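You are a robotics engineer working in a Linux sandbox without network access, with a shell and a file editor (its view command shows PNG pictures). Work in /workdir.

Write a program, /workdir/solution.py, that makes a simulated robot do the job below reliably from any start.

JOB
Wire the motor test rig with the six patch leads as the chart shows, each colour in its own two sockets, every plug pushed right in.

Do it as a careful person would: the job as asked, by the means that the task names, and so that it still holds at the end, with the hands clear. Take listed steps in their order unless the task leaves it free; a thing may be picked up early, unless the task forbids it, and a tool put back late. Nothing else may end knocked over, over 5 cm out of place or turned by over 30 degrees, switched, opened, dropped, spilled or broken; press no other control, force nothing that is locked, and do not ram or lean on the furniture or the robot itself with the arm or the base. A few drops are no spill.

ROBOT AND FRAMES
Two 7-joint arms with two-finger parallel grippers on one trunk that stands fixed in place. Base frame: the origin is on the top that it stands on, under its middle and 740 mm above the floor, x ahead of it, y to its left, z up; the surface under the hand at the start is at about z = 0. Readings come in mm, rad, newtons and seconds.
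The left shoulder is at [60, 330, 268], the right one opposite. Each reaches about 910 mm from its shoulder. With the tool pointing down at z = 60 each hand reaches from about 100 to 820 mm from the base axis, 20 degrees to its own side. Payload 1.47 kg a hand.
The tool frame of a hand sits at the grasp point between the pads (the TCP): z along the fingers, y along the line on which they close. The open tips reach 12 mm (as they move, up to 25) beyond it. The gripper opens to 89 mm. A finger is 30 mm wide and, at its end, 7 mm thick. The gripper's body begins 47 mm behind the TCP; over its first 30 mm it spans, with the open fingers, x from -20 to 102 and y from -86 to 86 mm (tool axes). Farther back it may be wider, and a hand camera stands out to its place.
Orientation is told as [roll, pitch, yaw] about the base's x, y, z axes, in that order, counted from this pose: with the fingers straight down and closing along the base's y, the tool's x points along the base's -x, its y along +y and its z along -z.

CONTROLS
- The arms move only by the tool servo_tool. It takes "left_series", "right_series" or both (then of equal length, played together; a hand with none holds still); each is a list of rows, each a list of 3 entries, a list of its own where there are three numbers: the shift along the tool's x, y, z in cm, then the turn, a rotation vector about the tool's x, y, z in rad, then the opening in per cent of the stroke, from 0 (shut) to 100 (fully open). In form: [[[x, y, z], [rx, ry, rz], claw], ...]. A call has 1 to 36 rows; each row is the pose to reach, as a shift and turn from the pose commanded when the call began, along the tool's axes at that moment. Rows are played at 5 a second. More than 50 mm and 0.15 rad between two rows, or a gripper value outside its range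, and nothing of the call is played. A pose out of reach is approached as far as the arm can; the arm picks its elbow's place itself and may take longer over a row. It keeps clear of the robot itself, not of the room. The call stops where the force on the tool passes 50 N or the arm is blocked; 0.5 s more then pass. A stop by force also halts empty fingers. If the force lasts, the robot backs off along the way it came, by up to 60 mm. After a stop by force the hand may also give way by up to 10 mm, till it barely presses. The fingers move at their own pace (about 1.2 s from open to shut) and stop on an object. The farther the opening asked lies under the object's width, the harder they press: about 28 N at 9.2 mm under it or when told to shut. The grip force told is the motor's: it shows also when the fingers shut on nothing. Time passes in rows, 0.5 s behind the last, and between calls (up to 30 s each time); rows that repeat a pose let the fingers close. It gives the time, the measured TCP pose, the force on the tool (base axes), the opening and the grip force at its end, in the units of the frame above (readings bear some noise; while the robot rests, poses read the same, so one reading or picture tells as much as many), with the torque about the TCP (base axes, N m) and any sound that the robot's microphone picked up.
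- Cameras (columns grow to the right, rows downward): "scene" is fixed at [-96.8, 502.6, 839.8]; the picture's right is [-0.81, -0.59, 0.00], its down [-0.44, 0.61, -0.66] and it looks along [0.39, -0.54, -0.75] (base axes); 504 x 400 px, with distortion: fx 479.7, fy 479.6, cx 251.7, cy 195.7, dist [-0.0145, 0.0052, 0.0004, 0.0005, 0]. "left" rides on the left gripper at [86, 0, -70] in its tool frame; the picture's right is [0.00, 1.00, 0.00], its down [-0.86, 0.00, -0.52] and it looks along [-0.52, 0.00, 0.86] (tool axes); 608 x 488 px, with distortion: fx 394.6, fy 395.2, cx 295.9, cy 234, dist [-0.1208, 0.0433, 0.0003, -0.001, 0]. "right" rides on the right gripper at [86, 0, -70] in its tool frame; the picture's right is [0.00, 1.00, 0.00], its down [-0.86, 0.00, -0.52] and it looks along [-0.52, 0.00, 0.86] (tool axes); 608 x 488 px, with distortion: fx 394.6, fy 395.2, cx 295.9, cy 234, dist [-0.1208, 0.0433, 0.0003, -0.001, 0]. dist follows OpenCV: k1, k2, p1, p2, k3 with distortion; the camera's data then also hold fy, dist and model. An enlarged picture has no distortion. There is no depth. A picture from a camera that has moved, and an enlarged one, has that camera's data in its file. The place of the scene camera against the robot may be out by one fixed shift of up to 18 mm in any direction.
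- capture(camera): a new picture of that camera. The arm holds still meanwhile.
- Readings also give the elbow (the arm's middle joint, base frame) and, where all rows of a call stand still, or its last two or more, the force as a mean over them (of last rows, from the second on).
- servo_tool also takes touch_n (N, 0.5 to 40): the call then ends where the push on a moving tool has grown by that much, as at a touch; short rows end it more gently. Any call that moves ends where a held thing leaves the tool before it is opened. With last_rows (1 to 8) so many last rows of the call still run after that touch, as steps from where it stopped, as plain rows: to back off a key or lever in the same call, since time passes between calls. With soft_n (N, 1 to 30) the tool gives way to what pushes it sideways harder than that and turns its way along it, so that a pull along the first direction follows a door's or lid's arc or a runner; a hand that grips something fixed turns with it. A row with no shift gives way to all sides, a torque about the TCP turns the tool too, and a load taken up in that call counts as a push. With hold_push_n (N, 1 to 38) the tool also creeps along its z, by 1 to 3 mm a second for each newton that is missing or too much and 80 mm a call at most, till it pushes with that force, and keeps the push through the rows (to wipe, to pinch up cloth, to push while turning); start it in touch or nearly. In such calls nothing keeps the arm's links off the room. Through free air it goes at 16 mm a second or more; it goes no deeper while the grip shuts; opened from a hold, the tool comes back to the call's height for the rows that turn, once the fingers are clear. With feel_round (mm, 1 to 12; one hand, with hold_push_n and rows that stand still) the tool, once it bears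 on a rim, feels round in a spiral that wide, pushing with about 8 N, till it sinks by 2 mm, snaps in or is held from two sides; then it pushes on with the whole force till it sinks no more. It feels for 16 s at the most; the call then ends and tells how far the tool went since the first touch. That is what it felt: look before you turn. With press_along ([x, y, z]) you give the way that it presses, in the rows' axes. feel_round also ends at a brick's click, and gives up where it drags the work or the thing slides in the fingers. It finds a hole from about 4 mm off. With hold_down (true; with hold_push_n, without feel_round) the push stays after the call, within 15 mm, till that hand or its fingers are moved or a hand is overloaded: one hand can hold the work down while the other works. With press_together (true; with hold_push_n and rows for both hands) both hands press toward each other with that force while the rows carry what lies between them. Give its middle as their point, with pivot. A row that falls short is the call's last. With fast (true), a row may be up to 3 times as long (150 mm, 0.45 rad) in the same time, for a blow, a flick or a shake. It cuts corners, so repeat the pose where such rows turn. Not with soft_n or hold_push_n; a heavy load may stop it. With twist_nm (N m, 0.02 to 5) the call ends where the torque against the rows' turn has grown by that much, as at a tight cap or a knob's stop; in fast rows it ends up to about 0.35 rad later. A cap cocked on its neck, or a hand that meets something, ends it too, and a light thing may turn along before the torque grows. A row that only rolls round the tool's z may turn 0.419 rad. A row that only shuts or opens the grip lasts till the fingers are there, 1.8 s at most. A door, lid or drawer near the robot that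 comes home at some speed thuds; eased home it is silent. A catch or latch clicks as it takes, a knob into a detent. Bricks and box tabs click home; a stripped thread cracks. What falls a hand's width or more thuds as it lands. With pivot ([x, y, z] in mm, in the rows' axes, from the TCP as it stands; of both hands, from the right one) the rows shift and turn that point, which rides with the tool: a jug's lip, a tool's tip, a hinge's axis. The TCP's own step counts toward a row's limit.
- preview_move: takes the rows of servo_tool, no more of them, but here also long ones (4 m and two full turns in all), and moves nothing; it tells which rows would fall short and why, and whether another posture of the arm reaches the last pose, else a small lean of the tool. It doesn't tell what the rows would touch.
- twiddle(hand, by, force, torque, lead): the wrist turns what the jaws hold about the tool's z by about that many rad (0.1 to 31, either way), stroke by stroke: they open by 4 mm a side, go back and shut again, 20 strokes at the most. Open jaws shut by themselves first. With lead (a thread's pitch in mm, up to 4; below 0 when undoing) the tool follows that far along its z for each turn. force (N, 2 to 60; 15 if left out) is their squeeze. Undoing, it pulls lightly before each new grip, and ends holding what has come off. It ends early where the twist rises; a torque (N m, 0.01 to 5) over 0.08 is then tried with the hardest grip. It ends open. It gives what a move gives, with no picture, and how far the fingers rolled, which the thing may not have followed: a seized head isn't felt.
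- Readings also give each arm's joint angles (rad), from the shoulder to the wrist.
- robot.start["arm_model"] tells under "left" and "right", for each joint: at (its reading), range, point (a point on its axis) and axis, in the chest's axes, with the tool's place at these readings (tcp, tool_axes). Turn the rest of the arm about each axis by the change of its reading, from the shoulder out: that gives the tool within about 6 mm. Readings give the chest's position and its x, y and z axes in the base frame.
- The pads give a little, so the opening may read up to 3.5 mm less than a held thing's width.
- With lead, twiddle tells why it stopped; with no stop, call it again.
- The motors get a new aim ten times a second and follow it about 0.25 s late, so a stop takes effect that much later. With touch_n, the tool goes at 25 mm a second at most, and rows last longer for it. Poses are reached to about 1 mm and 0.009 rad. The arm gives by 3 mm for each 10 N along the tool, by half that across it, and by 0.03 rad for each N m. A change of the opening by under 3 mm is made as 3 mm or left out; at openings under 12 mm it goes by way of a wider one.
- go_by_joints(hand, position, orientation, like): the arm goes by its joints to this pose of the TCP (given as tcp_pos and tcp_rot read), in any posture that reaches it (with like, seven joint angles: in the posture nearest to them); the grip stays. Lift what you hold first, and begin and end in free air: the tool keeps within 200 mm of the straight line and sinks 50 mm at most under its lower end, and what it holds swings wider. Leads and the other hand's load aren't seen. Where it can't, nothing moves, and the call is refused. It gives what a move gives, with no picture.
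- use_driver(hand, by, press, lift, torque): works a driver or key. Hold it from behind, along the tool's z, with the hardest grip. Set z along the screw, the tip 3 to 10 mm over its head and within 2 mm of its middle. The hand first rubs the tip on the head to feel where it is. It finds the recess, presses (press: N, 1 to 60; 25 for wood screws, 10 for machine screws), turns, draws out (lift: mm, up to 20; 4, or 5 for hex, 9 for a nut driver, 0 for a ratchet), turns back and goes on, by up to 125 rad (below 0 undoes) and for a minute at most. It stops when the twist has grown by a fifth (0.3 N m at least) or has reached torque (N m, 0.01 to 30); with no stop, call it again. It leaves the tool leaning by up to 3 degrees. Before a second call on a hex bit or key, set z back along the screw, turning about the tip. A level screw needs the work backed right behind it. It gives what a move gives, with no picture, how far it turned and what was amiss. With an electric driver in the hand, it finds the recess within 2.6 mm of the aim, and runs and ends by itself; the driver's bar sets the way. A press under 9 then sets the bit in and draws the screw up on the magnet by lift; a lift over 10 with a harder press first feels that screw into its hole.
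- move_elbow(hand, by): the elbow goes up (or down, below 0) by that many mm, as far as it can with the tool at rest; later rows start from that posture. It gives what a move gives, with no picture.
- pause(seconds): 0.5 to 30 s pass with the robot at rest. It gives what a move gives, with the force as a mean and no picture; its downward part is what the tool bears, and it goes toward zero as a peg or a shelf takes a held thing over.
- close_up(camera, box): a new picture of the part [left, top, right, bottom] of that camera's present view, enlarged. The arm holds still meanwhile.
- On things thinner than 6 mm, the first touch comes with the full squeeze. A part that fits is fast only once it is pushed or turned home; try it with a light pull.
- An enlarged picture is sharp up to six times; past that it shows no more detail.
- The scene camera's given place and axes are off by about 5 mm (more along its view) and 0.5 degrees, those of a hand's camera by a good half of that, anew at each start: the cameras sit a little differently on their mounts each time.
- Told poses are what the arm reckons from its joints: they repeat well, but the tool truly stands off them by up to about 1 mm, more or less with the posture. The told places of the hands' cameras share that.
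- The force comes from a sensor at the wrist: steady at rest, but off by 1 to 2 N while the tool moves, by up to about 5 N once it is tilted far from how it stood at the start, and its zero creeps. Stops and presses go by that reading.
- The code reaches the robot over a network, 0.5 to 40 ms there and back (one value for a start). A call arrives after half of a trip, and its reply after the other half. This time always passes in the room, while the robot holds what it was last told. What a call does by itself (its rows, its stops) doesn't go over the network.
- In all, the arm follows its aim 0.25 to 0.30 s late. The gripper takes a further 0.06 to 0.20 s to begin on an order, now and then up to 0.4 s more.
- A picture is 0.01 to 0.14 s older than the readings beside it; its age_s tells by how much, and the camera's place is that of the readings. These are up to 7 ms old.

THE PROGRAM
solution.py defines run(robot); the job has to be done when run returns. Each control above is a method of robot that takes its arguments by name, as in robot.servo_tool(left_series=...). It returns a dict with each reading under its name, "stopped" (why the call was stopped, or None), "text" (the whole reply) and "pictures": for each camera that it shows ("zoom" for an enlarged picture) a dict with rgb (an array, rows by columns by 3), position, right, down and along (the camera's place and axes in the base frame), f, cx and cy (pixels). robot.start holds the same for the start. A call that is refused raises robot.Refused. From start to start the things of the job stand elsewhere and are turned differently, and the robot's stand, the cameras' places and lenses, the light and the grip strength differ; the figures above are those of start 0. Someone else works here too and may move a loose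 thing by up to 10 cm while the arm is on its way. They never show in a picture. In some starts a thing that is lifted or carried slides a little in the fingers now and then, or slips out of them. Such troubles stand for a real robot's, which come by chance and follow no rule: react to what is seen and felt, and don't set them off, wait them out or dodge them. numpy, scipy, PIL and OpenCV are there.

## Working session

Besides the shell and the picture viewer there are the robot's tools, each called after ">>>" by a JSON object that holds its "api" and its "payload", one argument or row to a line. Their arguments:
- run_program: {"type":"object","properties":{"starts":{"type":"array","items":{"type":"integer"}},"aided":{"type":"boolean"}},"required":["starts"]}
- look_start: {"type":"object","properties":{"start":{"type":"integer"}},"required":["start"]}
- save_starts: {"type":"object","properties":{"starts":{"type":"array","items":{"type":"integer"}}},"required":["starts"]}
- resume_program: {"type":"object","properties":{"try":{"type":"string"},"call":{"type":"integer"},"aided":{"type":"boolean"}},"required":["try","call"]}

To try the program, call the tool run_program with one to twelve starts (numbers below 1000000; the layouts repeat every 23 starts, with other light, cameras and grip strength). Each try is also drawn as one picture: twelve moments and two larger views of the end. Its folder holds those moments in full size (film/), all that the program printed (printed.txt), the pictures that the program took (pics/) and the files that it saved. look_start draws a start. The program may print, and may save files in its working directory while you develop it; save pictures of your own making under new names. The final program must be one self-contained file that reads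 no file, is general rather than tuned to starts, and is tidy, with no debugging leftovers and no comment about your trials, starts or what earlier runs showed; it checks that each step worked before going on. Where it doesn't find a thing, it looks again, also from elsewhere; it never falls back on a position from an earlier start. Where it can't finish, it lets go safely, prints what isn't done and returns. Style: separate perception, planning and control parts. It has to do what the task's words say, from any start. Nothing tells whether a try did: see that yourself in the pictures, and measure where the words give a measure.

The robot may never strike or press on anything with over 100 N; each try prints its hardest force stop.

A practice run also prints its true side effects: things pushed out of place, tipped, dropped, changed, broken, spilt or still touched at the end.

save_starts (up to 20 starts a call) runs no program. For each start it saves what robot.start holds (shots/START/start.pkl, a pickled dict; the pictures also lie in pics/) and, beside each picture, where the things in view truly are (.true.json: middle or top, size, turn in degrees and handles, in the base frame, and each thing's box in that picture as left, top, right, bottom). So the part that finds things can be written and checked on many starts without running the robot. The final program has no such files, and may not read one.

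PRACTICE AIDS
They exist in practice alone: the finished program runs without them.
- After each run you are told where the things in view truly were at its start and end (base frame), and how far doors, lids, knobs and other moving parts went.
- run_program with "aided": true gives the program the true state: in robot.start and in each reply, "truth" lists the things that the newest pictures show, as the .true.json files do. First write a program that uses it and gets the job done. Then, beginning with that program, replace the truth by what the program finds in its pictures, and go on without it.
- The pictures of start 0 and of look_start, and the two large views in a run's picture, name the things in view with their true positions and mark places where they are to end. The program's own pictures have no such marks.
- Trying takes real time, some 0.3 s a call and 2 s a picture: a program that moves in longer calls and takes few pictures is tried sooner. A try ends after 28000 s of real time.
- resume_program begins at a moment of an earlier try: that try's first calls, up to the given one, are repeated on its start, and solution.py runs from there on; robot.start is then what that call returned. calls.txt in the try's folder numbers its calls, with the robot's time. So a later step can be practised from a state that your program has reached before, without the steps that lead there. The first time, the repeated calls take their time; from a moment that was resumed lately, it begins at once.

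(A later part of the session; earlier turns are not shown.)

```bash
cd /workdir; cat src/i_grasp.py src/j_carry.py
```

```text
# ======================================================================
# Planning: how to take hold of a plug or a cable
# ======================================================================
# A plug is held by the upper half of its body, with the fingers slanting by up to 62 degrees to the pin.
# So one that lies flat can be picked up and then stood in a socket without a change of grip.

OPENING, AIR_OPENING, FINGER_END, PAD_INSET = 18.0, 25.0, 24.8, 1.0
SLANTS = np.radians([0, 20, 35, 45, 55, 62])
HAND_POINTS = hand_points(OPENING)
PLUG_SPHERES = np.array([(0, 0, z, BODY_RADIUS) for z in (-13, -8, -3, 2, 7)] + [(0, 0, z, 2) for z in (12, 18, 24)])
BOOT_SPHERES = np.array([(7, 0, 0, 3.1), (10, 0, 0, 2.85), (13, 0, 0, 2.6), (16, 0, 0, 2.35)])


def finger_gaps(points, radii, inner, opening):
    """How far spheres, in the tool's axes, are from the room that the fingers sweep between two openings."""
    x, y, z = np.abs(points[..., 0]), np.abs(points[..., 1]), points[..., 2]
    gaps = [corner_distance(x - x1, np.maximum(inner / 2 - y, y - y1), z - z1) for _, x1, _, y1, _, z1 in hand_boxes(opening)[:2]]
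    return (np.minimum(*gaps) - radii).min(-1)


def furniture_costs(room, poses):
    """The cost of the hand's nearness to the furniture; the fingertips may come down on a surface."""
    points = carried(poses, HAND_POINTS)
    tips = HAND_POINTS[:, 2] > 15
    beside = room.furniture_distance(points[:, tips] + 3 * UP).min(1) - 2.2
    rest = np.minimum(room.furniture_distance(points[:, ~tips]), room.stand_distance(points[:, ~tips]) - 8).min(1)
    return np.where((beside > 0) & (rest > 3.5), np.clip(1 - rest / 12, 0, 1) ** 2, np.inf)


def plug_costs(poses, others):
    """The cost of the hand's coming down on or near other plugs."""
    if not others:
        return np.zeros(len(poses))
    points = carried(poses, HAND_POINTS)
    places = np.vstack([[p.top + 3 * p.pin, p.origin + 5 * p.pin, p.tip - 6 * p.pin - 3 * UP] for p in others])
    across, nearest = cKDTree(places[:, :2]).query(points[..., :2])
    gaps = np.hypot(across, np.maximum(points[..., 2] - places[nearest, 2], 0)).min(1) - BODY_RADIUS
    return 4.0 * np.clip(1 - gaps / 7, 0, 1.5) ** 2


def clutter_costs(clutter, rig, poses, inner, opening):
    """The cost of leads under the fingers, or between them and what they are to close on."""
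    ys = np.arange(inner, opening / 2 + FINGER_THICKNESS + 0.6, 1.7)
    faces = np.vstack([grid(np.linspace(-15, 15, 16), ys, [FINGER_END]), grid([-15, 15], ys, FINGER_END - np.arange(2, 16, 2)),
                       grid(np.linspace(-8, 8, 7), opening / 2 + np.array([10, 13]), [FINGER_END - 9])])
    faces = np.vstack([faces, faces * [1, -1, 1]])
    points = carried(poses, faces)
    telling = (points[..., 2] < rig.height(points) + 4.5) | (np.abs(faces[:, 1]) < opening / 2)
    under, near = (np.clip((clutter.heights(points, margin) - points[..., 2]) / 2, 0, 1) for margin in (0, 2.5))
    return ((0.05 * under + 0.006 * near) * (1 + 3 * telling)).sum(1)


def rolled_down(plug):
    """A lying plug as it will be once a finger has come down on its slanting boot; and the angle that it rolls."""
    side = unit(np.cross(UP, plug.pin))
    side *= np.sign(side @ plug.boot)
    angle = heading(side @ plug.frame)
    if abs(plug.pin[2]) > 0.5 or plug.boot[2] < 0 or abs(angle) > np.radians(58):
        return plug, 0.0
    return Plug(plug.origin - 1.0 * abs(angle) * side, plug.frame @ turn(angle * UP), plug.score), abs(angle)


def sphere_centres(plug, table):
    return table[:, :3] @ plug.frame.T + plug.origin


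def in_tool(poses, points):
    """Points in the tool's axes at each pose."""
    return (points - poses[:, None, :3]) @ frames_of(poses)


def body_grasps(plug, spins, opening):
    """Poses of the tool for holding a plug such that it can be set in a socket; for each, the length along which the
    pads bear, their gap from the boot as they shut, and a cost."""
    slant, spin, depth, across = grid(SLANTS, spins, [-5, -3.4, -1.5, 0.5, 3], [-4, 0, 2.5, 4.5, 7]).T
    y = level(spin) @ plug.frame.T
    u = np.cross(y, plug.pin)
    cos, sin = np.cos(slant)[:, None], np.sin(slant)[:, None]
    frames = np.stack([cos * u - sin * plug.pin, y, sin * u + cos * plug.pin], -1)
    poses = pose_of(plug.origin + depth[:, None] * plug.pin - across[:, None] * frames[:, :, 0] - FINGER_END * frames[:, :, 2], frames)
    axis = in_tool(poses, plug.origin + np.arange(BODY_TOP + 1.125, BODY_FOOT - 1, 0.25)[:, None] * plug.pin)
    contact = 0.25 * ((np.abs(axis[..., 0]) < FINGER_HALF_WIDTH - 0.8) & (axis[..., 2] < FINGER_END - PAD_INSET)).sum(1)
    overhang = depth + (across + FINGER_HALF_WIDTH) * np.sin(slant) - BODY_FOOT
    boot_gap = finger_gaps(in_tool(poses, sphere_centres(plug, BOOT_SPHERES)), BOOT_SPHERES[:, 3], 2 * BODY_RADIUS, opening)
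    costs = 0.1 * np.maximum(overhang - 2, 0) ** 2 + 0.3 * slant ** 2
    good = (contact > 6.5) & (overhang < 6.5) & (boot_gap > -1.3)
    return poses[good], contact[good], boot_gap[good], costs[good]


def plug_grasps(room, plug, clutter, others):
    """Poses of the tool for taking a plug from above, with their costs."""
    level_spin = heading(np.cross(UP, plug.pin) @ plug.frame) if plug.tilt > 0.5 else 0.0
    poses, contact, boot_gap, costs = body_grasps(plug, level_spin + np.radians(np.r_[0:360:15, -7, 7, 173, 187]), OPENING)
    boot_way, body_way = (np.min([finger_gaps(in_tool(poses, sphere_centres(plug, table) - rise * UP), table[:, 3], OPENING, OPENING)
                                  for rise in range(3, 34, 5)], 0) for table in (BOOT_SPHERES, PLUG_SPHERES))
    costs += (np.maximum(12 - contact, 0) / 3.5) ** 2 + 0.15 * np.maximum(1.0 - boot_gap, 0) + 0.2 * np.maximum(3.0 - body_way, 0)
    good = (boot_way > -0.5) & (body_way > 1.2) & (frames_of(poses)[:, 2, 2] < -0.45)
    poses, costs = poses[good], costs[good]
    if len(poses):
        costs += furniture_costs(room, poses)
    poses, costs = poses[np.isfinite(costs)], costs[np.isfinite(costs)]
    if len(poses):
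        costs += plug_costs(poses, others)
    if len(poses) and clutter:
        costs += clutter_costs(clutter, room.rig, poses, BODY_RADIUS + 1.5, OPENING)
    return varied_best(poses, costs, 14 if plug.tilt > 0.5 else 36)


def hanging_grasps(plug, cable):
    """Poses of the tool for taking a plug that hangs by its cable, coming in along the fingers; with their costs."""
    poses, contact, boot_gap, costs = body_grasps(plug, np.radians(np.arange(0, 360, 15)), AIR_OPENING)
    costs += (np.maximum(15 - contact, 0) / 4.5) ** 2 + 0.5 * np.maximum(2.5 - boot_gap, 0)
    points = in_tool(poses, cable[1:])
    x, y, z = points[..., 0], np.abs(points[..., 1]), points[..., 2]
    shutting = finger_gaps(points, CABLE_RADIUS, 2 * BODY_RADIUS, AIR_OPENING)
    sweeping = np.min([corner_distance(np.maximum(x0 - x, x - x1), np.maximum(y0 - y, y - y1), z - z1)
                       for x0, x1, y0, y1, _, z1 in hand_boxes(AIR_OPENING) if y1 > 0], 0) - CABLE_RADIUS
    wanted = 3.0 + 0.08 * np.linalg.norm(cable[1:] - plug.origin, axis=1)
    costs += 0.25 * np.maximum(3 - shutting, 0) + 2.5 * (np.maximum(1 - sweeping / wanted, 0) ** 2).max(1)
    upward = np.maximum(frames_of(poses)[:, 2, 2] + 0.2, 0)
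    return varied_best(poses, costs + 4.0 * upward ** 2, 24)


def pinch_places(clutter, colour, plug):
    """Places on and near a plug by which its lead can merely be lifted: (point, heading, width, cost)."""
    places = [(plug.boot_end + 2 * plug.boot, heading(plug.boot), 2 * CABLE_RADIUS, 4.0 + 3.0 * (plug.score < SURE_SCORE))]
    if plug.score > SURE_SCORE and abs(plug.pin[2]) < 0.5:
        places += [(plug.origin - 9 * plug.pin, heading(plug.pin), 2 * BODY_RADIUS, 2.0),
                   (plug.tip - 8 * plug.pin, heading(plug.pin), 2 * PIN_RADIUS, 3.5)]
    points = clutter.points[colour]
    points = points[segment_distance(points, plug.top, plug.tip) > 17]
    for point in points[np.unique(np.round(points[:, :2] / 5), axis=0, return_index=True)[1]]:
        near = points[np.linalg.norm((points - point)[:, :2], axis=1) < 7]
        if len(near) > 12:
            _, spreads, axes = np.linalg.svd((near - near.mean(0))[:, :2], full_matrices=False)
            cost = 4.5 + np.linalg.norm(near.mean(0) - plug.boot_end) / 25 + 3 * spreads[1] / spreads[0]
            places.append((near.mean(0), heading(axes[0]), 2 * CABLE_RADIUS, cost))
    return places


def pinches(room, clutter, plug, others, place, way, width):
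    """Poses of the tool for pinching a lead at a place where it runs along the heading `way`, with their costs."""
    turned, pitch, offset = grid([0, np.pi, 0.3, -0.3, np.pi + 0.3, np.pi - 0.3], [0, -0.35, 0.35, -0.6, 0.6],
                                 [-12, -10, -5, 0, 5, 10, 12]).T
    angles = np.c_[0 * pitch, pitch, way + turned]
    poses = np.array([pose_with(np.array([x, 0, FINGER_END]), place - 9 * UP, a) for x, a in zip(offset, angles)])
    tips = carried(poses, HAND_POINTS[HAND_POINTS[:, 2] > 15])
    poses = raised(poses, np.maximum((room.rig.height(tips, 1.0) - tips[..., 2]).max(1), 0))
    x, _, z = in_tool(poses, place[None])[:, 0].T
    thick = np.vstack([BOOT_SPHERES[:3], PLUG_SPHERES[:5]]) if width < BODY_RADIUS else BOOT_SPHERES
    gaps = np.min([finger_gaps(in_tool(poses, sphere_centres(plug, thick) - rise * UP), thick[:, 3], inner, OPENING)
                   for rise, inner in ((0, width + 3), (5, OPENING), (12, OPENING), (20, OPENING))], 0)
    good = (FINGER_END - z > 1.0) & (np.abs(x) < 12.5) & (gaps > -0.5)
    costs = (np.maximum(3 - FINGER_END + z, 0) / 4 + 2 * pitch ** 2 + width / 3 * np.abs(np.sin(turned))
             + 0.4 * np.maximum(2 - gaps, 0) + furniture_costs(room, poses) + plug_costs(poses, others)
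             + 0.5 * clutter_costs(clutter, room.rig, poses, OPENING / 2, OPENING))
    return varied_best(poses, np.where(good, costs, np.inf), 6)


def varied_best(poses, costs, count):
    """The cheapest poses, leaving out those that are much like a cheaper one."""
    frames, kept = frames_of(poses) if len(poses) else [], []
    for k in np.argsort(costs):
        like = [j for j in kept if np.linalg.norm(frames[j] - frames[k]) < min(0.15 + 0.05 * len(kept), 0.7)
                and np.linalg.norm(poses[j, :3] - poses[k, :3]) < 20]
        if not like and np.isfinite(costs[k]) and len(kept) < count:
            kept.append(k)
    return poses[kept], costs[kept]

# ======================================================================
# Planning: the way of one hand with what it holds
# ======================================================================

CABLE_LENGTH = 176.0
LEAD_LENGTH = CABLE_LENGTH + 2 * BOOT_END
CARRY_Z, ENTRY_RISE = 300.0, 130.0
YAWS = np.arange(24) * np.pi / 12
UPRIGHT = np.c_[np.zeros((len(YAWS), 5)), YAWS]


def upright_angles(pin, yaws):
    """Roll, pitch and yaw of the tool that point a pin, given in the tool's axes, straight down."""
    x, y, z = TOOL_DOWN @ pin
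    return np.stack(np.broadcast_arrays(np.arctan(y / z), np.arctan2(x, np.hypot(y, z)), yaws), -1)


class Line:
    """A way for the thing held. A corner is a place, the share of the hand's twist that is done by then, and the
    shares that the hand has there of its first and of its last lean."""

    def __init__(self, corners, spacing=45.0):
        corners = np.array([np.r_[corner] for corner in corners], float)
        steps, self.corners = [corners[0]], [0]
        for a, b in itertools.pairwise(corners):
            count = int(np.ceil(max(np.linalg.norm((b - a)[:3]) / spacing, *np.abs(b - a)[3:] * [14, 4, 4], 1)))
            steps += list(np.linspace(a, b, count + 1)[1:])
            self.corners.append(len(steps) - 1)
        self.points, self.twisted, self.first, self.last = np.split(np.array(steps), [3, 4, 5], 1)

    def routes(self, starts, last_leans, spins):
        """The tool's poses along the line, from each pose at which it has hold of the line's first point."""
        held = in_tool(starts, self.points[:1])[:, 0]
        leans, twists = lean_and_twist(starts)
        frames = (turn(self.first * leans[:, None] + self.last * last_leans[:, None])
                  @ turn((twists[:, None, None] + self.twisted * spins[:, None, None]) * UP) @ TOOL_DOWN)
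        return pose_of(self.points - np.einsum("nkij,nj->nki", frames, held), frames)


def aloft(point):
    """A place high above a point, but not too close to the robot."""
    return np.array([max(point[0], 260.0), point[1], max(point[2], CARRY_Z)])


def peel_corners(place, far_end):
    """Corners that lift a lead off its ground by one place without dragging it; `far_end` is its other plug.

    A plug that stands in a hole of the rack is drawn out slantwise, in line with its boot and pin, lest it wedge."""
    if far_end is None:
        return [(place, 0, 1, 0), (place + 28 * UP, 0, 1, 0), ((place + aloft(place)) / 2, 0, 0.7, 0), (aloft(place), 0.2, 0, 0)]
    span, standing = np.linalg.norm(place - far_end.origin), far_end.tilt < 0.3
    outward = unit(place - far_end.origin)
    pull = unit(unit(lifted(far_end.boot if standing else outward, 0)) + (1.55 if standing else 4.0) * UP)
    corners = [(place, 0, 1, 0), (place + 28 * UP - outward * np.clip(span - 195, 0, 8), 0, 1, 0)]
    if span > 120:
        corners.append((far_end.origin + unit(outward + pull) * min(span, 185), 0, 0.5, 0))
    return corners + [(far_end.origin + 175 * pull, 0.05, 0, 0), (far_end.origin + 245 * pull, 0.15, 0, 0),
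                      (aloft(far_end.origin + 245 * pull), 0.3, 0, 0)]


def socket_corners(socket):
    """Corners that bring a plug from above a socket into it, and take the hand away again."""
    return [(socket + height * UP, 1, 0, 1) for height in (PIN_TIP + 28, BODY_FOOT, BODY_FOOT + ENTRY_RISE)]


def lay_corners(place, landing, goal):
    """Corners that set the hanging end of a lead down on `landing`, and the end that is held on `goal`."""
    return [(place, 0, 1, 0), (aloft(place), 0.3, 0, 0), (lifted(landing, CARRY_Z), 1, 0, 0), (landing + 205 * UP, 1, 0, 0),
            (lifted(landing + 0.4 * (goal - landing), landing[2] + 130), 1, 0, 0), (goal + 45 * UP, 1, 0, 0)]


def socket_ends(room, held, socket, boot_costs, others):
    """For each of YAWS: the tool's pose with the held plug in the socket, and its cost."""
    ends = pose_with(held.origin, socket + (BODY_FOOT + 1.0) * UP, upright_angles(held.pin, YAWS))
    ends = raised(ends, np.maximum(PANEL_Z - carried(ends, HAND_POINTS)[..., 2].min(1), 0) + 0.1)
    boots = np.interp(heading(frames_of(ends) @ held.boot), YAWS, boot_costs, period=2 * np.pi)
    return ends, boots + furniture_costs(room, ends) + plug_costs(ends, others)


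def socket_reach(room, hand, socket):
    """For each of SLANTS and YAWS: the cost of the arm's reaching a socket with the tool turned so."""
    poses = pose_with(FINGER_END * UP, socket + 12 * UP, grid([0], SLANTS, YAWS))
    joints, numbers = room.kinematics[hand].postures(poses, room.joints[hand])
    costs = np.full(len(poses), np.inf)
    if len(joints):
        np.minimum.at(costs, numbers, 0.25 * tightness(room.arm_margin(hand, joints) - 5))
    return costs.reshape(len(SLANTS), -1)


class Carry:
    """A planned way of a hand along a line: the tool's poses, the arm's postures, and which start and end it has."""

    def __init__(self, hand, cost, line, route, postures, start, end):
        self.hand, self.cost, self.line, self.route, self.postures = hand, cost, line, route, postures
        self.start, self.end = start, end
        self.entry = None  # the posture from which the hand comes in to take hold

    def part(self, first, last):
        """The poses from one corner of the line to another."""
        return self.route[self.line.corners[first] + 1:self.line.corners[last] + 1]


def cheapest(carries):
    return min(filter(None, carries), key=lambda carry: carry.cost, default=None)


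def track(room, hand, joints, routes, least=0.0, lag=0.01):
    """Follows routes from postures as the servo would, while the clearance is above `least`: the postures, and the
    least clearance on the way."""
    postures, margins = np.repeat(joints[:, None], routes.shape[1], 1), np.full(len(joints), np.inf)
    for step in range(routes.shape[1]):
        alive = margins > least
        if not alive.any():
            break
        reached, error = room.kinematics[hand].approach(postures[alive, max(step - 1, 0)], routes[alive, step], 3)
        postures[alive, step] = reached
        margins[alive] = np.minimum(margins[alive], np.where(error < lag, room.arm_margin(hand, reached), -np.inf))
    return postures, margins


def best_carries(room, hand, line, joints, starts, costs, ends, end_costs, count=1):
    """The cheapest few ways along a line. There are, for each start, a posture, a pose, a cost and a choice of ends."""
    start, end, way = grid(range(len(joints)), range(end_costs.shape[1]), (0, 1)).astype(int).T
    leans, twists = lean_and_twist(ends)
    spins = wrap(twists[start, end] - lean_and_twist(starts)[1][start])
    spins -= way * 2 * np.pi * np.where(spins < 0, -1, 1)
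    totals = costs[start] + end_costs[start, end] + 0.06 * spins ** 2
    overturn = np.maximum(np.abs(joints[start, 6] - room.kinematics[hand].sense * spins) - 2.5, 0)
    ranks = (totals + overturn).reshape(len(joints), -1)
    ranks = (ranks + 0.1 * ranks.argsort(1).argsort(1)).ravel()
    order = np.argsort(ranks)[:min(np.isfinite(ranks).sum(), 2400)]
    found = []
    for batch in np.array_split(order, np.arange(300, len(order), 300)):
        if len(batch) == 0 or (len(found) == count and found[-1].cost < totals[batch].min() + 0.3):
            break
        routes = line.routes(starts[start[batch]], leans[start[batch], end[batch]], spins[batch])
        postures, margins = track(room, hand, joints[start[batch]], routes)
        trial = totals[batch] + 0.5 * tightness(margins - 5)
        for k in np.argsort(trial)[:count + 20]:
            if trial[k] < (found[-1].cost if len(found) == count else np.inf) and hand_is_clear(room, routes[k, 1:]):
                found.append(Carry(hand, trial[k], line, routes[k], postures[k], start[batch[k]], end[batch[k]]))
                found = sorted(found, key=lambda carry: carry.cost)[:count]
    return found


def carries_on(room, hand, pose, line, ends=UPRIGHT, end_costs=np.zeros(len(YAWS)), count=1):
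    """The cheapest few ways along a line for a hand that has hold already, at its present pose."""
    return best_carries(room, hand, line, room.joints[hand][None], pose[None], np.zeros(1), ends[None], end_costs[None], count)


def takings(room, hand, poses, costs, line, ends, end_costs, back=raised, count=1):
    """The cheapest few ways to come in to one of the poses, take hold there and follow a line."""
    joints, numbers = room.kinematics[hand].postures(poses, room.joints[hand])
    if len(joints) == 0:
        return []
    ways_in = back(poses[numbers, None], np.linspace(0, ENTRY_RISE, 4) * np.ones((len(joints), 1)))
    entries, margins = track(room, hand, joints, ways_in)
    costs = (costs[numbers] + 0.1 * travel_cost(room.joints[hand], entries[:, -1]) + 0.25 * tightness(margins)
             + room.refusal_costs(hand, entries[:, -1]))
    found = best_carries(room, hand, line, joints, poses[numbers], costs, ends[numbers], end_costs[numbers], count)
    for carry in found:
        carry.entry, carry.start = entries[carry.start, -1], numbers[carry.start]
    return found


def plan_touch(room, hand, place, others):
    """The best way for a hand to come straight down on a place with the end of its shut fingers, or else
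    slanting, with their lower edge; None if there is none."""
    best, present = None, pose_of(*(part[0] for part in room.kinematics[hand].forward(room.joints[hand][None])[:2]))
    for pitch in (0.0, 0.35, 0.7, -0.35):
        if best is None or best.cost > 2.0:
            angles = grid([0.0], [pitch], YAWS[::2])
            poses = pose_with(np.array([-np.sign(pitch) * FINGER_HALF_WIDTH, 0, finger_reach(0)]), place, angles)
            costs = (furniture_costs(room, poses) + plug_costs(poses, others) + 1.5 * abs(pitch)
                     + 0.15 * np.abs(wrap(poses[:, 5] - present[5])))
            line = Line([(place + height * UP, 0, 1, 0) for height in (0, 15, 30)])
            best = cheapest([best, *takings(room, hand, poses, costs, line, poses[:, None], np.zeros((len(poses), 1)))])
    return best


def plan_showing(room, hand, pose, held):
    """A pose near the present one in which to show a held plug to the other hand's camera: (cost, pose), or None."""
    best = None
    for spin in (0.0, 0.5, -0.5, 1.0, -1.0, 1.5, -1.5):
        showing = pose_with(held.tip, held.carried_to(pose).tip + 12 * UP, pose[3:] + spin * UP)
        route = straight_route(pose, showing, 30.0)
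        postures, margins = track(room, hand, room.joints[hand][None], route[None])
        if (best is None or best[0] > 4.5) and margins[0] > 3 and hand_is_clear(room, route):
            costs = side_look_choices(room.with_posture(hand, postures[0, -1]), other_hand(hand), held, showing)[1]
            option = (costs.min(initial=np.inf) + abs(spin), showing)
            best = option if best is None or option[0] < best[0] else best
    return best


def hand_is_clear(room, route):
    """Whether the hand keeps off the furniture; what it does with its fingertips right over a socket isn't judged."""
    points = carried(route, HAND_POINTS)
    sockets = cKDTree(room.rig.to_base(SOCKET_POINTS)[:, :2]).query(points[..., :2])[0]
    judged = (HAND_POINTS[:, 2] < 0) | (sockets > 40)
    return min(room.furniture_distance(points[judged]).min(), room.stand_distance(points).min() - 8) > 3.5


def arm_can_follow(room, hand, poses, least):
    """Whether an arm keeps a clearance above `least` on its way from where it is through some poses."""
    route = np.vstack([poses[:1]] + [straight_route(a, b, 45.0) for a, b in itertools.pairwise(poses)])
    return track(room, hand, room.joints[hand][None], np.repeat(route, 2, 0)[None], least, 0.05)[1][0] > least
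```

```bash
cd /workdir; cat src/j_pair.py src/k_control.py
```

```text
# ======================================================================
# Planning: two hands on one lead
# ======================================================================
# One hand lifts a lead by one end, the other takes the plug that then hangs below, and together they bring both
# plugs to their sockets. So no plug ever has to be picked up from among the modules.

GOOD_COST = 5.0
CATCH_Z, HOVER_Z = 275.0, PANEL_Z + PIN_TIP + 45
STEPS = np.arange(31)
ASIDE, SUNK, TURNED = (np.interp(STEPS, span, [0, 1]) for span in ([0, 15], [10, 30], [13, 28]))


def side_of(hand):
    return 1.0 if hand == "left" else -1.0


def top_place(hand):
    """Where a hand holds a lead up."""
    return np.array([350.0, 20.0 * side_of(hand), CATCH_Z + HANG])


def cable_course(a, b):
    """About where the cable lies between two seated plugs."""
    t = np.linspace(0, 1, 30)[:, None]
    reaches = np.arange(10, 200, 5.0)[:, None, None]
    curves = ((1 - t) ** 3 * a.boot_end + 3 * (1 - t) ** 2 * t * (a.boot_end + reaches * a.boot)
              + 3 * (1 - t) * t ** 2 * (b.boot_end + reaches * b.boot) + t ** 3 * b.boot_end)
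    lengths = np.linalg.norm(np.diff(curves, axis=1), axis=-1).sum(1)
    return curves[np.abs(lengths - CABLE_LENGTH).argmin()]


class Errand:
    """A lead's two sockets, by the hand that serves each, and how well its cable would lie for any two boot headings."""

    def __init__(self, rig, colour, names, seated, faults):
        self.colour, self.others = colour, [plug for name, plug in seated.items() if name not in names]
        self.names = dict(zip(HANDS, sorted(names, key=lambda name: -rig.sockets[name][1])))
        self.sockets = {hand: rig.sockets[name] for hand, name in self.names.items()}
        self.reaches = {}
        left, right = self.sockets.values()
        empty = np.array([rig.sockets[name][:2] for name in SOCKETS if name not in seated and name not in names]).reshape(-1, 2)
        natural = np.interp(np.linalg.norm(right - left), [105, 160], np.radians([75, 50]))
        offs = wrap(YAWS - heading(right - left)), wrap(YAWS - heading(left - right))
        bends = [0.6 * (np.abs(off) - natural) ** 2 + 5.0 * np.maximum(np.abs(off) - 1.75, 0) for off in offs]
        for bend, name in zip(bends, self.names.values()):
            bend += sum(3.0 * np.exp(-(wrap(YAWS - failed) / 0.8) ** 2) for failed in faults[name])
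        self.table = bends[0][:, None] + bends[1] + 0.8 * np.maximum(np.outer(*np.sin(offs)), 0)
        for i, j in np.ndindex(self.table.shape):
            course = cable_course(seated_plug(left, YAWS[i]), seated_plug(right, YAWS[j]))
            gaps = np.linalg.norm(course[:, None, :2] - empty, axis=-1).min(0)
            self.table[i, j] += 5.0 * np.exp(-(gaps / 27) ** 2).sum()
        self.table -= self.table.min()

    def serve_both(self, name):
        """Lets either hand serve one of the sockets."""
        if self.names["left"] != name:
            self.table = self.table.T
        socket = next(self.sockets[hand] for hand in HANDS if self.names[hand] == name)
        self.names, self.sockets = dict.fromkeys(HANDS, name), dict.fromkeys(HANDS, socket)
        self.table = np.add.outer(*[self.table.min(1)] * 2)

    def ends(self, room, hand, held, partner=None):
        """For each of YAWS: the pose of a hand with its plug in its socket, and the cost. That goes by the partner
        plug, or as if the other hand did its best."""
        table = self.table if hand == "left" else self.table.T
        boots = table.min(1) if partner is None else table[:, int(round(heading(partner.boot) / YAWS[1])) % len(YAWS)]
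        ends, costs = socket_ends(room, held, self.sockets[hand], boots - boots.min(), self.others)
        if hand not in self.reaches:
            self.reaches[hand] = socket_reach(cleared_for(room, hand), hand, self.sockets[hand])
        return ends, costs + self.reaches[hand][np.abs(SLANTS - ends[0, 4]).argmin()]


def plan_lift(room, hand, errand, plug, poses, costs, far_end):
    """The best way for a hand to take a plug at one of the poses and hold the lead up, such that it can go on to its socket."""
    ends, end_costs = map(np.array, zip(*(errand.ends(room, hand, plug.seen_from(pose)) for pose in poses)))
    line = Line(peel_corners(plug.origin, far_end) + [(top_place(hand), 0.6, 0, 0)] + socket_corners(errand.sockets[hand]))
    return cheapest(takings(room, hand, poses, costs, line, ends, end_costs))


def plan_pinch(room, hand, place, poses, costs, far_end):
    """The best way for a hand to take a cable at one of the poses and hold the lead up."""
    line = Line(peel_corners(place, far_end) + [(top_place(hand), 1, 0, 0)])
    ends = np.tile(UPRIGHT[::2], (len(poses), 1, 1))
    return cheapest(takings(room, hand, poses, costs, line, ends, np.zeros(ends.shape[:2])))


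def plan_turns(room, hand, pose, anchor):
    """Four poses, from the present one on, in which a hand shows a hanging lead from different sides; or None."""
    lean = lean_and_twist(pose)[0]
    line = Line([(anchor + 25 * (k % 2) * UP, k / 3, 1, 0) for k in range(4)])
    spins = np.array([2.6, -2.6, 1.8, -1.8])
    routes = line.routes(np.tile(pose, (4, 1)), np.tile(lean, (4, 1)), spins)
    postures, margins = track(room, hand, np.tile(room.joints[hand], (4, 1)), routes)
    costs = tightness(margins) + 0.1 * postures[:, -1, 6] ** 2 - np.abs(spins)
    return routes[costs.argmin(), line.corners] if np.isfinite(costs.min()) else None


def descent_line(place, socket):
    """From the air to a place over a socket, in steps that both hands take together; and on into the socket."""
    places = place + SUNK[:, None] * (lifted(socket, HOVER_Z) - place)
    return Line(list(zip(places, TURNED, 1 - TURNED, TURNED)) + socket_corners(socket), 70.0)


def waiting_line(descent, place, goal):
    """The way of the other hand meanwhile: round the first plug to one side of it, and down along with it."""
    places = descent.points[:len(ASIDE)]
    before, after, share = place - places[0], goal - places[-1], ASIDE[:, None]
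    offsets = (unit((1 - share) * unit(before) + share * unit(after) + share * (1 - share) * UP)
               * ((1 - share) * np.linalg.norm(before) + share * np.linalg.norm(after)))
    return Line(list(zip(places + offsets, ASIDE, 1 - ASIDE, ASIDE)), np.inf)


def waiting_place(socket, bearing):
    return socket + 105 * level(bearing) + 82 * UP


def winding(routes, held, far_ends):
    """How much cable it takes, at each step of some routes, to get round the held plug toward the far end."""
    axis = unit(held.pin + UP)
    side = unit(np.cross(axis, held.boot))
    ways = unit(np.einsum("...j,...jk->...k", far_ends - routes[..., :3], frames_of(routes)) - held.boot_end)
    angles, slips_off = np.arctan2(ways @ side, ways @ np.cross(side, axis)), ways @ axis > 0.45
    for step in range(1, angles.shape[-1]):
        wound = angles[..., step - 1] + wrap(angles[..., step] - angles[..., step - 1])
        angles[..., step] = np.where(slips_off[..., step], angles[..., step], wound)
    bends = np.where(np.abs(angles) > np.pi, np.abs(angles), np.arccos(np.clip(ways @ held.boot, -1, 1)))
    return 13.0 * np.maximum(bends - 0.7, 0)


def strain_costs(routes, held, far_routes, far_held):
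    """The cost of stretching the cable between two plugs that ride on two tools."""
    ends, far_ends = carried(routes, held.boot_end[None])[..., 0, :], carried(far_routes, far_held.boot_end[None])[..., 0, :]
    needed = np.linalg.norm(ends - far_ends, axis=-1) + winding(routes, held, far_ends) + winding(far_routes, far_held, ends)
    taut = CABLE_LENGTH - 10
    allowed = taut + np.maximum(needed[..., :1] + 5 - taut, 0) * np.clip(1.5 - np.arange(needed.shape[-1]) / 10, 0, 1)
    return (np.maximum(needed - allowed, 0).max(-1) / 9) ** 2


def catch_strain(catch, socket, root, side):
    """About the least cost of strain on the cable as a hand takes the plug that it has caught to its socket."""
    route = catch.route[:len(STEPS)]
    far_ends = np.array([waiting_line(catch.line, root, waiting_place(socket, side * np.pi / 2 + turned)).points
                         for turned in (-0.6, 0.0, 0.6)])
    return (np.maximum(winding(route, catch.held, far_ends)[:, 10:].max(1).min() - 25, 0) / 9) ** 2


def plan_catch(room, holder, pose, errand, plug, cable):
    """How the hand that holds a lead at a pose is to offer the hanging plug, and how the other is to take it.

    Returns both carries, or None."""
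    hand, arm = other_hand(holder), room.kinematics[other_hand(holder)]
    grasps, costs = hanging_grasps(plug, cable)
    helds = [plug.seen_from(grasp) for grasp in grasps]
    ends, end_costs = map(np.array, zip(*(errand.ends(room, hand, held) for held in helds)))
    best = None
    for x, y, z in ((370, 70, 0), (430, 40, 0), (310, 110, 0), (380, 110, -50), (400, 110, 30)):
        if best and best[1].cost < GOOD_COST - 1.5:
            break
        place = np.array([x, y * side_of(holder), CATCH_Z + z])
        offers = carries_on(room, holder, pose, Line([(plug.origin, 0, 1, 0), (place, 1, 1, 0)]), count=2 * len(YAWS))
        if not offers:
            continue
        poses = np.vstack([moved_poses(grasps, *motion(pose, offer.route[-1])) for offer in offers])
        offer, grasp = grid(range(len(offers)), range(len(grasps))).astype(int).T
        totals = costs[grasp] + np.array([0.5 * o.cost + 0.05 * o.postures[-1, 6] ** 2 for o in offers])[offer]
        wrists = drawn_back(poses, 250.0)[:, :3]
        stretch = np.linalg.norm(wrists - arm.shoulder, axis=1)
        awkward = (np.maximum(np.abs(stretch - 470) - 150, 0) / 40 + np.maximum(70 - room.furniture_distance(wrists), 0) / 10
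                   + np.maximum((wrists - place)[:, 1] * side_of(holder) + 60, 0) / 40)
        holding = room.kinematics[holder].spheres(np.array([o.postures[-1] for o in offers]))[offer]
        apart = np.min([arm.apart(carried(drawn_back(poses, back), arm.TOOL_SPHERES), arm.TOOL, holding, arm.WHOLE)
                        for back in np.linspace(0, ENTRY_RISE, 3)], 0)
        totals += 0.3 * tightness(apart - 25)
        kept = np.argsort(totals + awkward + end_costs[grasp].min(1))[:160]
        offer, grasp = offer[kept], grasp[kept]
        line = descent_line(place, errand.sockets[hand])
        for catch in takings(cleared_for(room, hand), hand, poses[kept], totals[kept], line, ends[grasp], end_costs[grasp],
                             drawn_back, 30):
            offered = offers[offer[catch.start]]
            postures = {holder: offered.postures[[-1, -1]], hand: np.array([catch.entry, catch.postures[0]])}
            catch.held = helds[grasp[catch.start]]
            catch.cost += (0.3 * tightness(room.arms_apart(postures).min() - 25)
                           + catch_strain(catch, errand.sockets[hand], place + HANG * UP, side_of(holder)))
            if catch.cost < (best[1].cost if best else np.inf):
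                best = offered, catch
    return best


def cable_root(plug):
    """About the last point of the cable that keeps to the boot's way."""
    return plug.boot_end + 10 * plug.boot


def plan_finish(room, hand, pose, held, errand, partner):
    """The way of the second plug from where it has waited: over its partner, to a place for a look, into its socket."""
    socket, place = errand.sockets[hand], held.carried_to(pose).origin
    showing = lifted(partner.origin + 95 * unit(socket - partner.origin), HOVER_Z - 10)
    over = partner.origin + 105 * unit(unit(place - partner.origin) + unit(showing - partner.origin) + 0.5 * UP)
    line = Line([(place, 0, 1, 0), (over, 0.5, 0.5, 0.5), (showing, 1, 0, 1)] + socket_corners(socket))
    carries = carries_on(cleared_for(room, hand), hand, pose, line, *errand.ends(room, hand, held, partner), 4)
    for carry in carries:
        carry.cost += (np.maximum(winding(carry.route[:line.corners[-2]], held, partner.boot_end).max() - 30, 0) / 9) ** 2
    return cheapest(carries)


def plan_descent(room, poses, helds, errand, first):
    """The cost and a carry for each hand, or None: the `first` goes from the air to its socket, the other to where it
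    waits meanwhile, with room for the first to press its plug home."""
    second, socket = other_hand(first), errand.sockets[first]
    line = descent_line(helds[first].carried_to(poses[first]).origin, socket)
    ins = carries_on(cleared_for(room, first), first, poses[first], line, *errand.ends(room, first, helds[first]), 16)
    if not ins:
        return None
    waiting, onward = np.minimum(np.arange(len(line.points)), STEPS[-1]), heading(errand.sockets[second] - socket)
    routes, home = np.array([carry.route for carry in ins]), line.corners[-2]
    spheres = [room.kinematics[first].spheres(carry.postures) for carry in ins]
    pressing = socket + (50 + np.array([[0.0], [ENTRY_RISE]]) - Kinematics.TOOL_SPHERES[:4, 2])[..., None] * UP
    root = cable_root(helds[second].carried_to(poses[second]))
    pairs = []
    for bearing in side_of(second) * np.pi / 2 + np.radians([0, 35, -35, 70, -70, 105, -105]):
        way = level(bearing)
        leans, yaws = grid([0.0, 0.45, 0.9], YAWS[::2]).T
        frames = turn(leans[:, None] * np.cross(UP, way)) @ turn(yaws[:, None] * UP) @ TOOL_DOWN
        costs = (0.8 * (leans == 0) + 0.7 * (1 + frames @ helds[second].boot @ unit(way + 0.5 * UP))
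                 - 0.3 * np.cos(bearing - onward))
        aside, ends = waiting_line(line, root, waiting_place(socket, bearing)), pose_of(0 * frames[:, 0], frames)
        for wait in carries_on(cleared_for(room, second), second, poses[second], aside, ends, costs, 24):
            beside = room.kinematics[second].spheres(wait.postures)[waiting]
            strains = strain_costs(routes[:, :home], helds[first], wait.route[waiting[:home]], helds[second])
            above = np.linalg.norm(pressing[:, :, None] - beside[-1], axis=-1) - Kinematics.LINK_RADII - 58
            cramped = min(0.4 * tightness(above.min() - 15), 2.5)
            for carry, centres, strain in zip(ins, spheres, strains):
                gap = Kinematics.apart(centres, Kinematics.WHOLE, beside, Kinematics.WHOLE).min()
                pairs.append((carry.cost + wait.cost + 0.5 * tightness(gap - 15) + strain + cramped, carry, wait))
    best, least, tried = None, 30.0, []
    for cost, carry, wait in sorted(pairs, key=lambda pair: pair[0]):
        if cost < least - 1.0 and len(tried) < 24 and tried.count(wait) < 2:
            tried.append(wait)
            finish = plan_finish(room.with_posture(second, wait.postures[-1]), second, wait.route[-1], helds[second],
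                                 errand, helds[first].carried_to(carry.route[home]))
            if finish and cost + finish.cost < least:
                best, least = {first: carry, second: wait}, cost + finish.cost
    debug("descent", round(least, 1), len(ins), len(tried))
    return best and (least, best)


def plan_release(room, hand, pose, place, plug):
    """How a hand that holds a lead at `place` is to bring that end down beside the other hand, which holds `plug`."""
    away = heading(plug.origin - room.kinematics[other_hand(hand)].forward(room.joints[other_hand(hand)][None])[2][0, 4])
    options = []
    for bearing, rise in itertools.product((away, side_of(hand) * np.pi / 2, away + 0.6, away - 0.6), (0.0, 70.0, 110.0)):
        goal = plug.origin + np.sqrt(145 ** 2 - rise ** 2) * level(bearing) + rise * UP
        for carry in carries_on(room, hand, pose, Line([(place, 0, 1, 0), (goal, 1, 0, 0)])):
            carry.cost += rise / 60
            options.append(carry)
    return cheapest(options)


# ======================================================================
# Control: the robot's tools, with the latest readings
# ======================================================================

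STROKE = 89.0
YIELDING = np.array([0.4, 0.4, 0.36])  # mm for each newton


class Setback(Exception):
    """A step didn't work; the job decides what to try next."""


class Arms:
    def __init__(self, robot):
        self.robot = robot
        self.kinematics = {hand: Kinematics(robot.start, hand) for hand in HANDS}
        self.calibrations = {hand: Calibration(self.kinematics[hand]) for hand in HANDS}
        self.told_poses, self.poses, self.joints, self.openings, self.forces = {}, {}, {}, {}, {}
        self._read(robot.start)
        self.claws = {hand: float(np.clip(100 * self.openings[hand] / STROKE, 0, 100)) for hand in HANDS}

    def _read(self, reply):
        self.swaying = False
        for hand in HANDS:
            if hand + "_tcp_pos" in reply:
                self.told_poses[hand] = np.r_[reply[hand + "_tcp_pos"], reply[hand + "_tcp_rot"]]
                self.joints[hand] = np.array(reply[hand + "_joint angles"], float)
                self.poses[hand] = self.calibrations[hand].pose(self.told_poses[hand], self.joints[hand])
                self.openings[hand] = reply[hand + "_opening"]
                self.forces[hand] = np.array(reply[hand + "_ft_force"], float)
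        return reply

    def play(self, routes, **options):
        """Plays equally long routes of closely spaced poses, one for each hand that moves; returns the last reply."""
        for first in range(0, max(map(len, routes.values())), 22):
            series = {}
            for hand, route in routes.items():
                now, part = self.poses[hand], np.asarray(route[first:first + 22])
                frame = frames_of(now)
                shifts, turns = (part[:, :3] - now[:3]) @ frame / 10, turn_between(frame, frames_of(part))
                series[hand + "_series"] = [[shift.tolist(), spin.tolist(), self.claws[hand]] for shift, spin in zip(shifts, turns)]
            try:
                reply = self._read(self.robot.servo_tool(**series, **options))
            except self.robot.Refused as refusal:
                raise Setback(f"a move was refused: {refusal}") from refusal
            if reply["stopped"]:
                break
        return reply

    def follow(self, hand, route, opening=None, **options):
        if opening is not None:
            self.claws[hand] = float(np.clip(100 * opening / STROKE, 0, 100))
        return self.play({hand: route}, **options)

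    def move(self, hand, goal, step=35.0, **options):
        """A straight move, in rows of `step` mm at most."""
        return self.follow(hand, straight_route(self.poses[hand], goal, step), **options)

    def reach_together(self, ways, step=30.0):
        """Takes one hand or both through free air by way of some poses, and checks that they got there."""
        routes = {hand: [self.poses[hand]] for hand in ways}
        for goals in zip(*ways.values()):
            count = max(len(straight_route(route[-1], goal, step)) for route, goal in zip(routes.values(), goals))
            for route, goal in zip(routes.values(), goals):
                route += list(straight_route(route[-1], goal, step, count))
        reply = self.play({hand: route[1:] for hand, route in routes.items()})
        for hand, route in routes.items():
            miss = np.linalg.norm(self.poses[hand][:3] - route[-1][:3])
            slant = np.linalg.norm(turn_between(frames_of(self.poses[hand]), frames_of(route[-1])))
            if miss > 4.0 or slant > 0.05:
                raise Setback(f"the {hand} hand fell {miss:.0f} mm and {slant:.2f} rad short: {reply['stopped']}")

    def reach_through(self, hand, poses, step=30.0):
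        self.reach_together({hand: poses}, step)

    def wait(self, seconds):
        self._read(self.robot.pause(seconds=seconds))

    def push(self, hand, force, unloaded):
        """One step toward a straight downward push. The hand gives way to side loads, which would wedge a pin."""
        excess = self.forces[hand] - unloaded - force * UP
        return self.follow(hand, [shifted(self.poses[hand], np.clip(YIELDING * excess, -3.5, [3.5, 3.5, 10.0]))])

    def set_opening(self, hand, opening):
        return self.follow(hand, [self.poses[hand]], opening)

    def swing(self, hand, joints):
        """A straight move of the joints; a long or refused one is cut short. Returns its aim, or None."""
        start = self.joints[hand]
        longest = min(1.0, 1.7 / (np.abs(joints - start).max() + 1e-9))
        for share in (longest, longest / 2, longest / 4):
            aim = start + share * (joints - start)
            tcp, tool, _, _ = self.kinematics[hand].forward(aim[None])
            pose = pose_of(tcp[0], tool[0])
            try:
                reply = self._read(self.robot.go_by_joints(hand=hand, position=pose[:3].tolist(),
                                                           orientation=pose[3:].tolist(), like=aim.tolist()))
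            except self.robot.Refused:
                continue
            self.swaying = True
            if reply["stopped"]:
                raise Setback(f"the {hand} arm was stopped: {reply['stopped']}")
            return aim
        return None

    def picture(self, camera, box=None):
        if self.swaying:
            self.wait(0.5)
        if box is None:
            return self.robot.capture(camera=camera)["pictures"][camera]
        return self.robot.close_up(camera=camera, box=[int(round(edge)) for edge in box])["pictures"]["zoom"]

    def view(self, hand):
        return self.calibrations[hand].view(self.picture(hand), self.joints[hand])

    def camera(self, hand):
        """The hand's camera as it stands now, without a new picture."""
        pose = self.told_poses[hand]
        right, down, along = (frames_of(pose) @ CAMERA_AXES).T
        place = dict(position=carried(pose, CAMERA_PLACE[None])[0], right=right, down=down, along=along)
        return self.calibrations[hand].view({**self.robot.start["pictures"][hand], **place}, self.joints[hand])

    def enlarged(self, hand, points, border):
        """An enlarged view of the points, with a border in mm round them."""
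        points, camera = np.atleast_2d(points), self.camera(hand)
        uv = camera.project(points)
        pad = border * camera.px_per_mm(points.mean(0))
        low, high = uv.min(0) - pad, uv.max(0) + pad
        half = np.clip(((high - low) / camera.size).max(), 1 / 6, 1.0) * camera.size / 2
        centre = np.clip((low + high) / 2, half, camera.size - half)
        return self.calibrations[hand].view(self.picture(hand, np.r_[centre - half, centre + half]), self.joints[hand])
```

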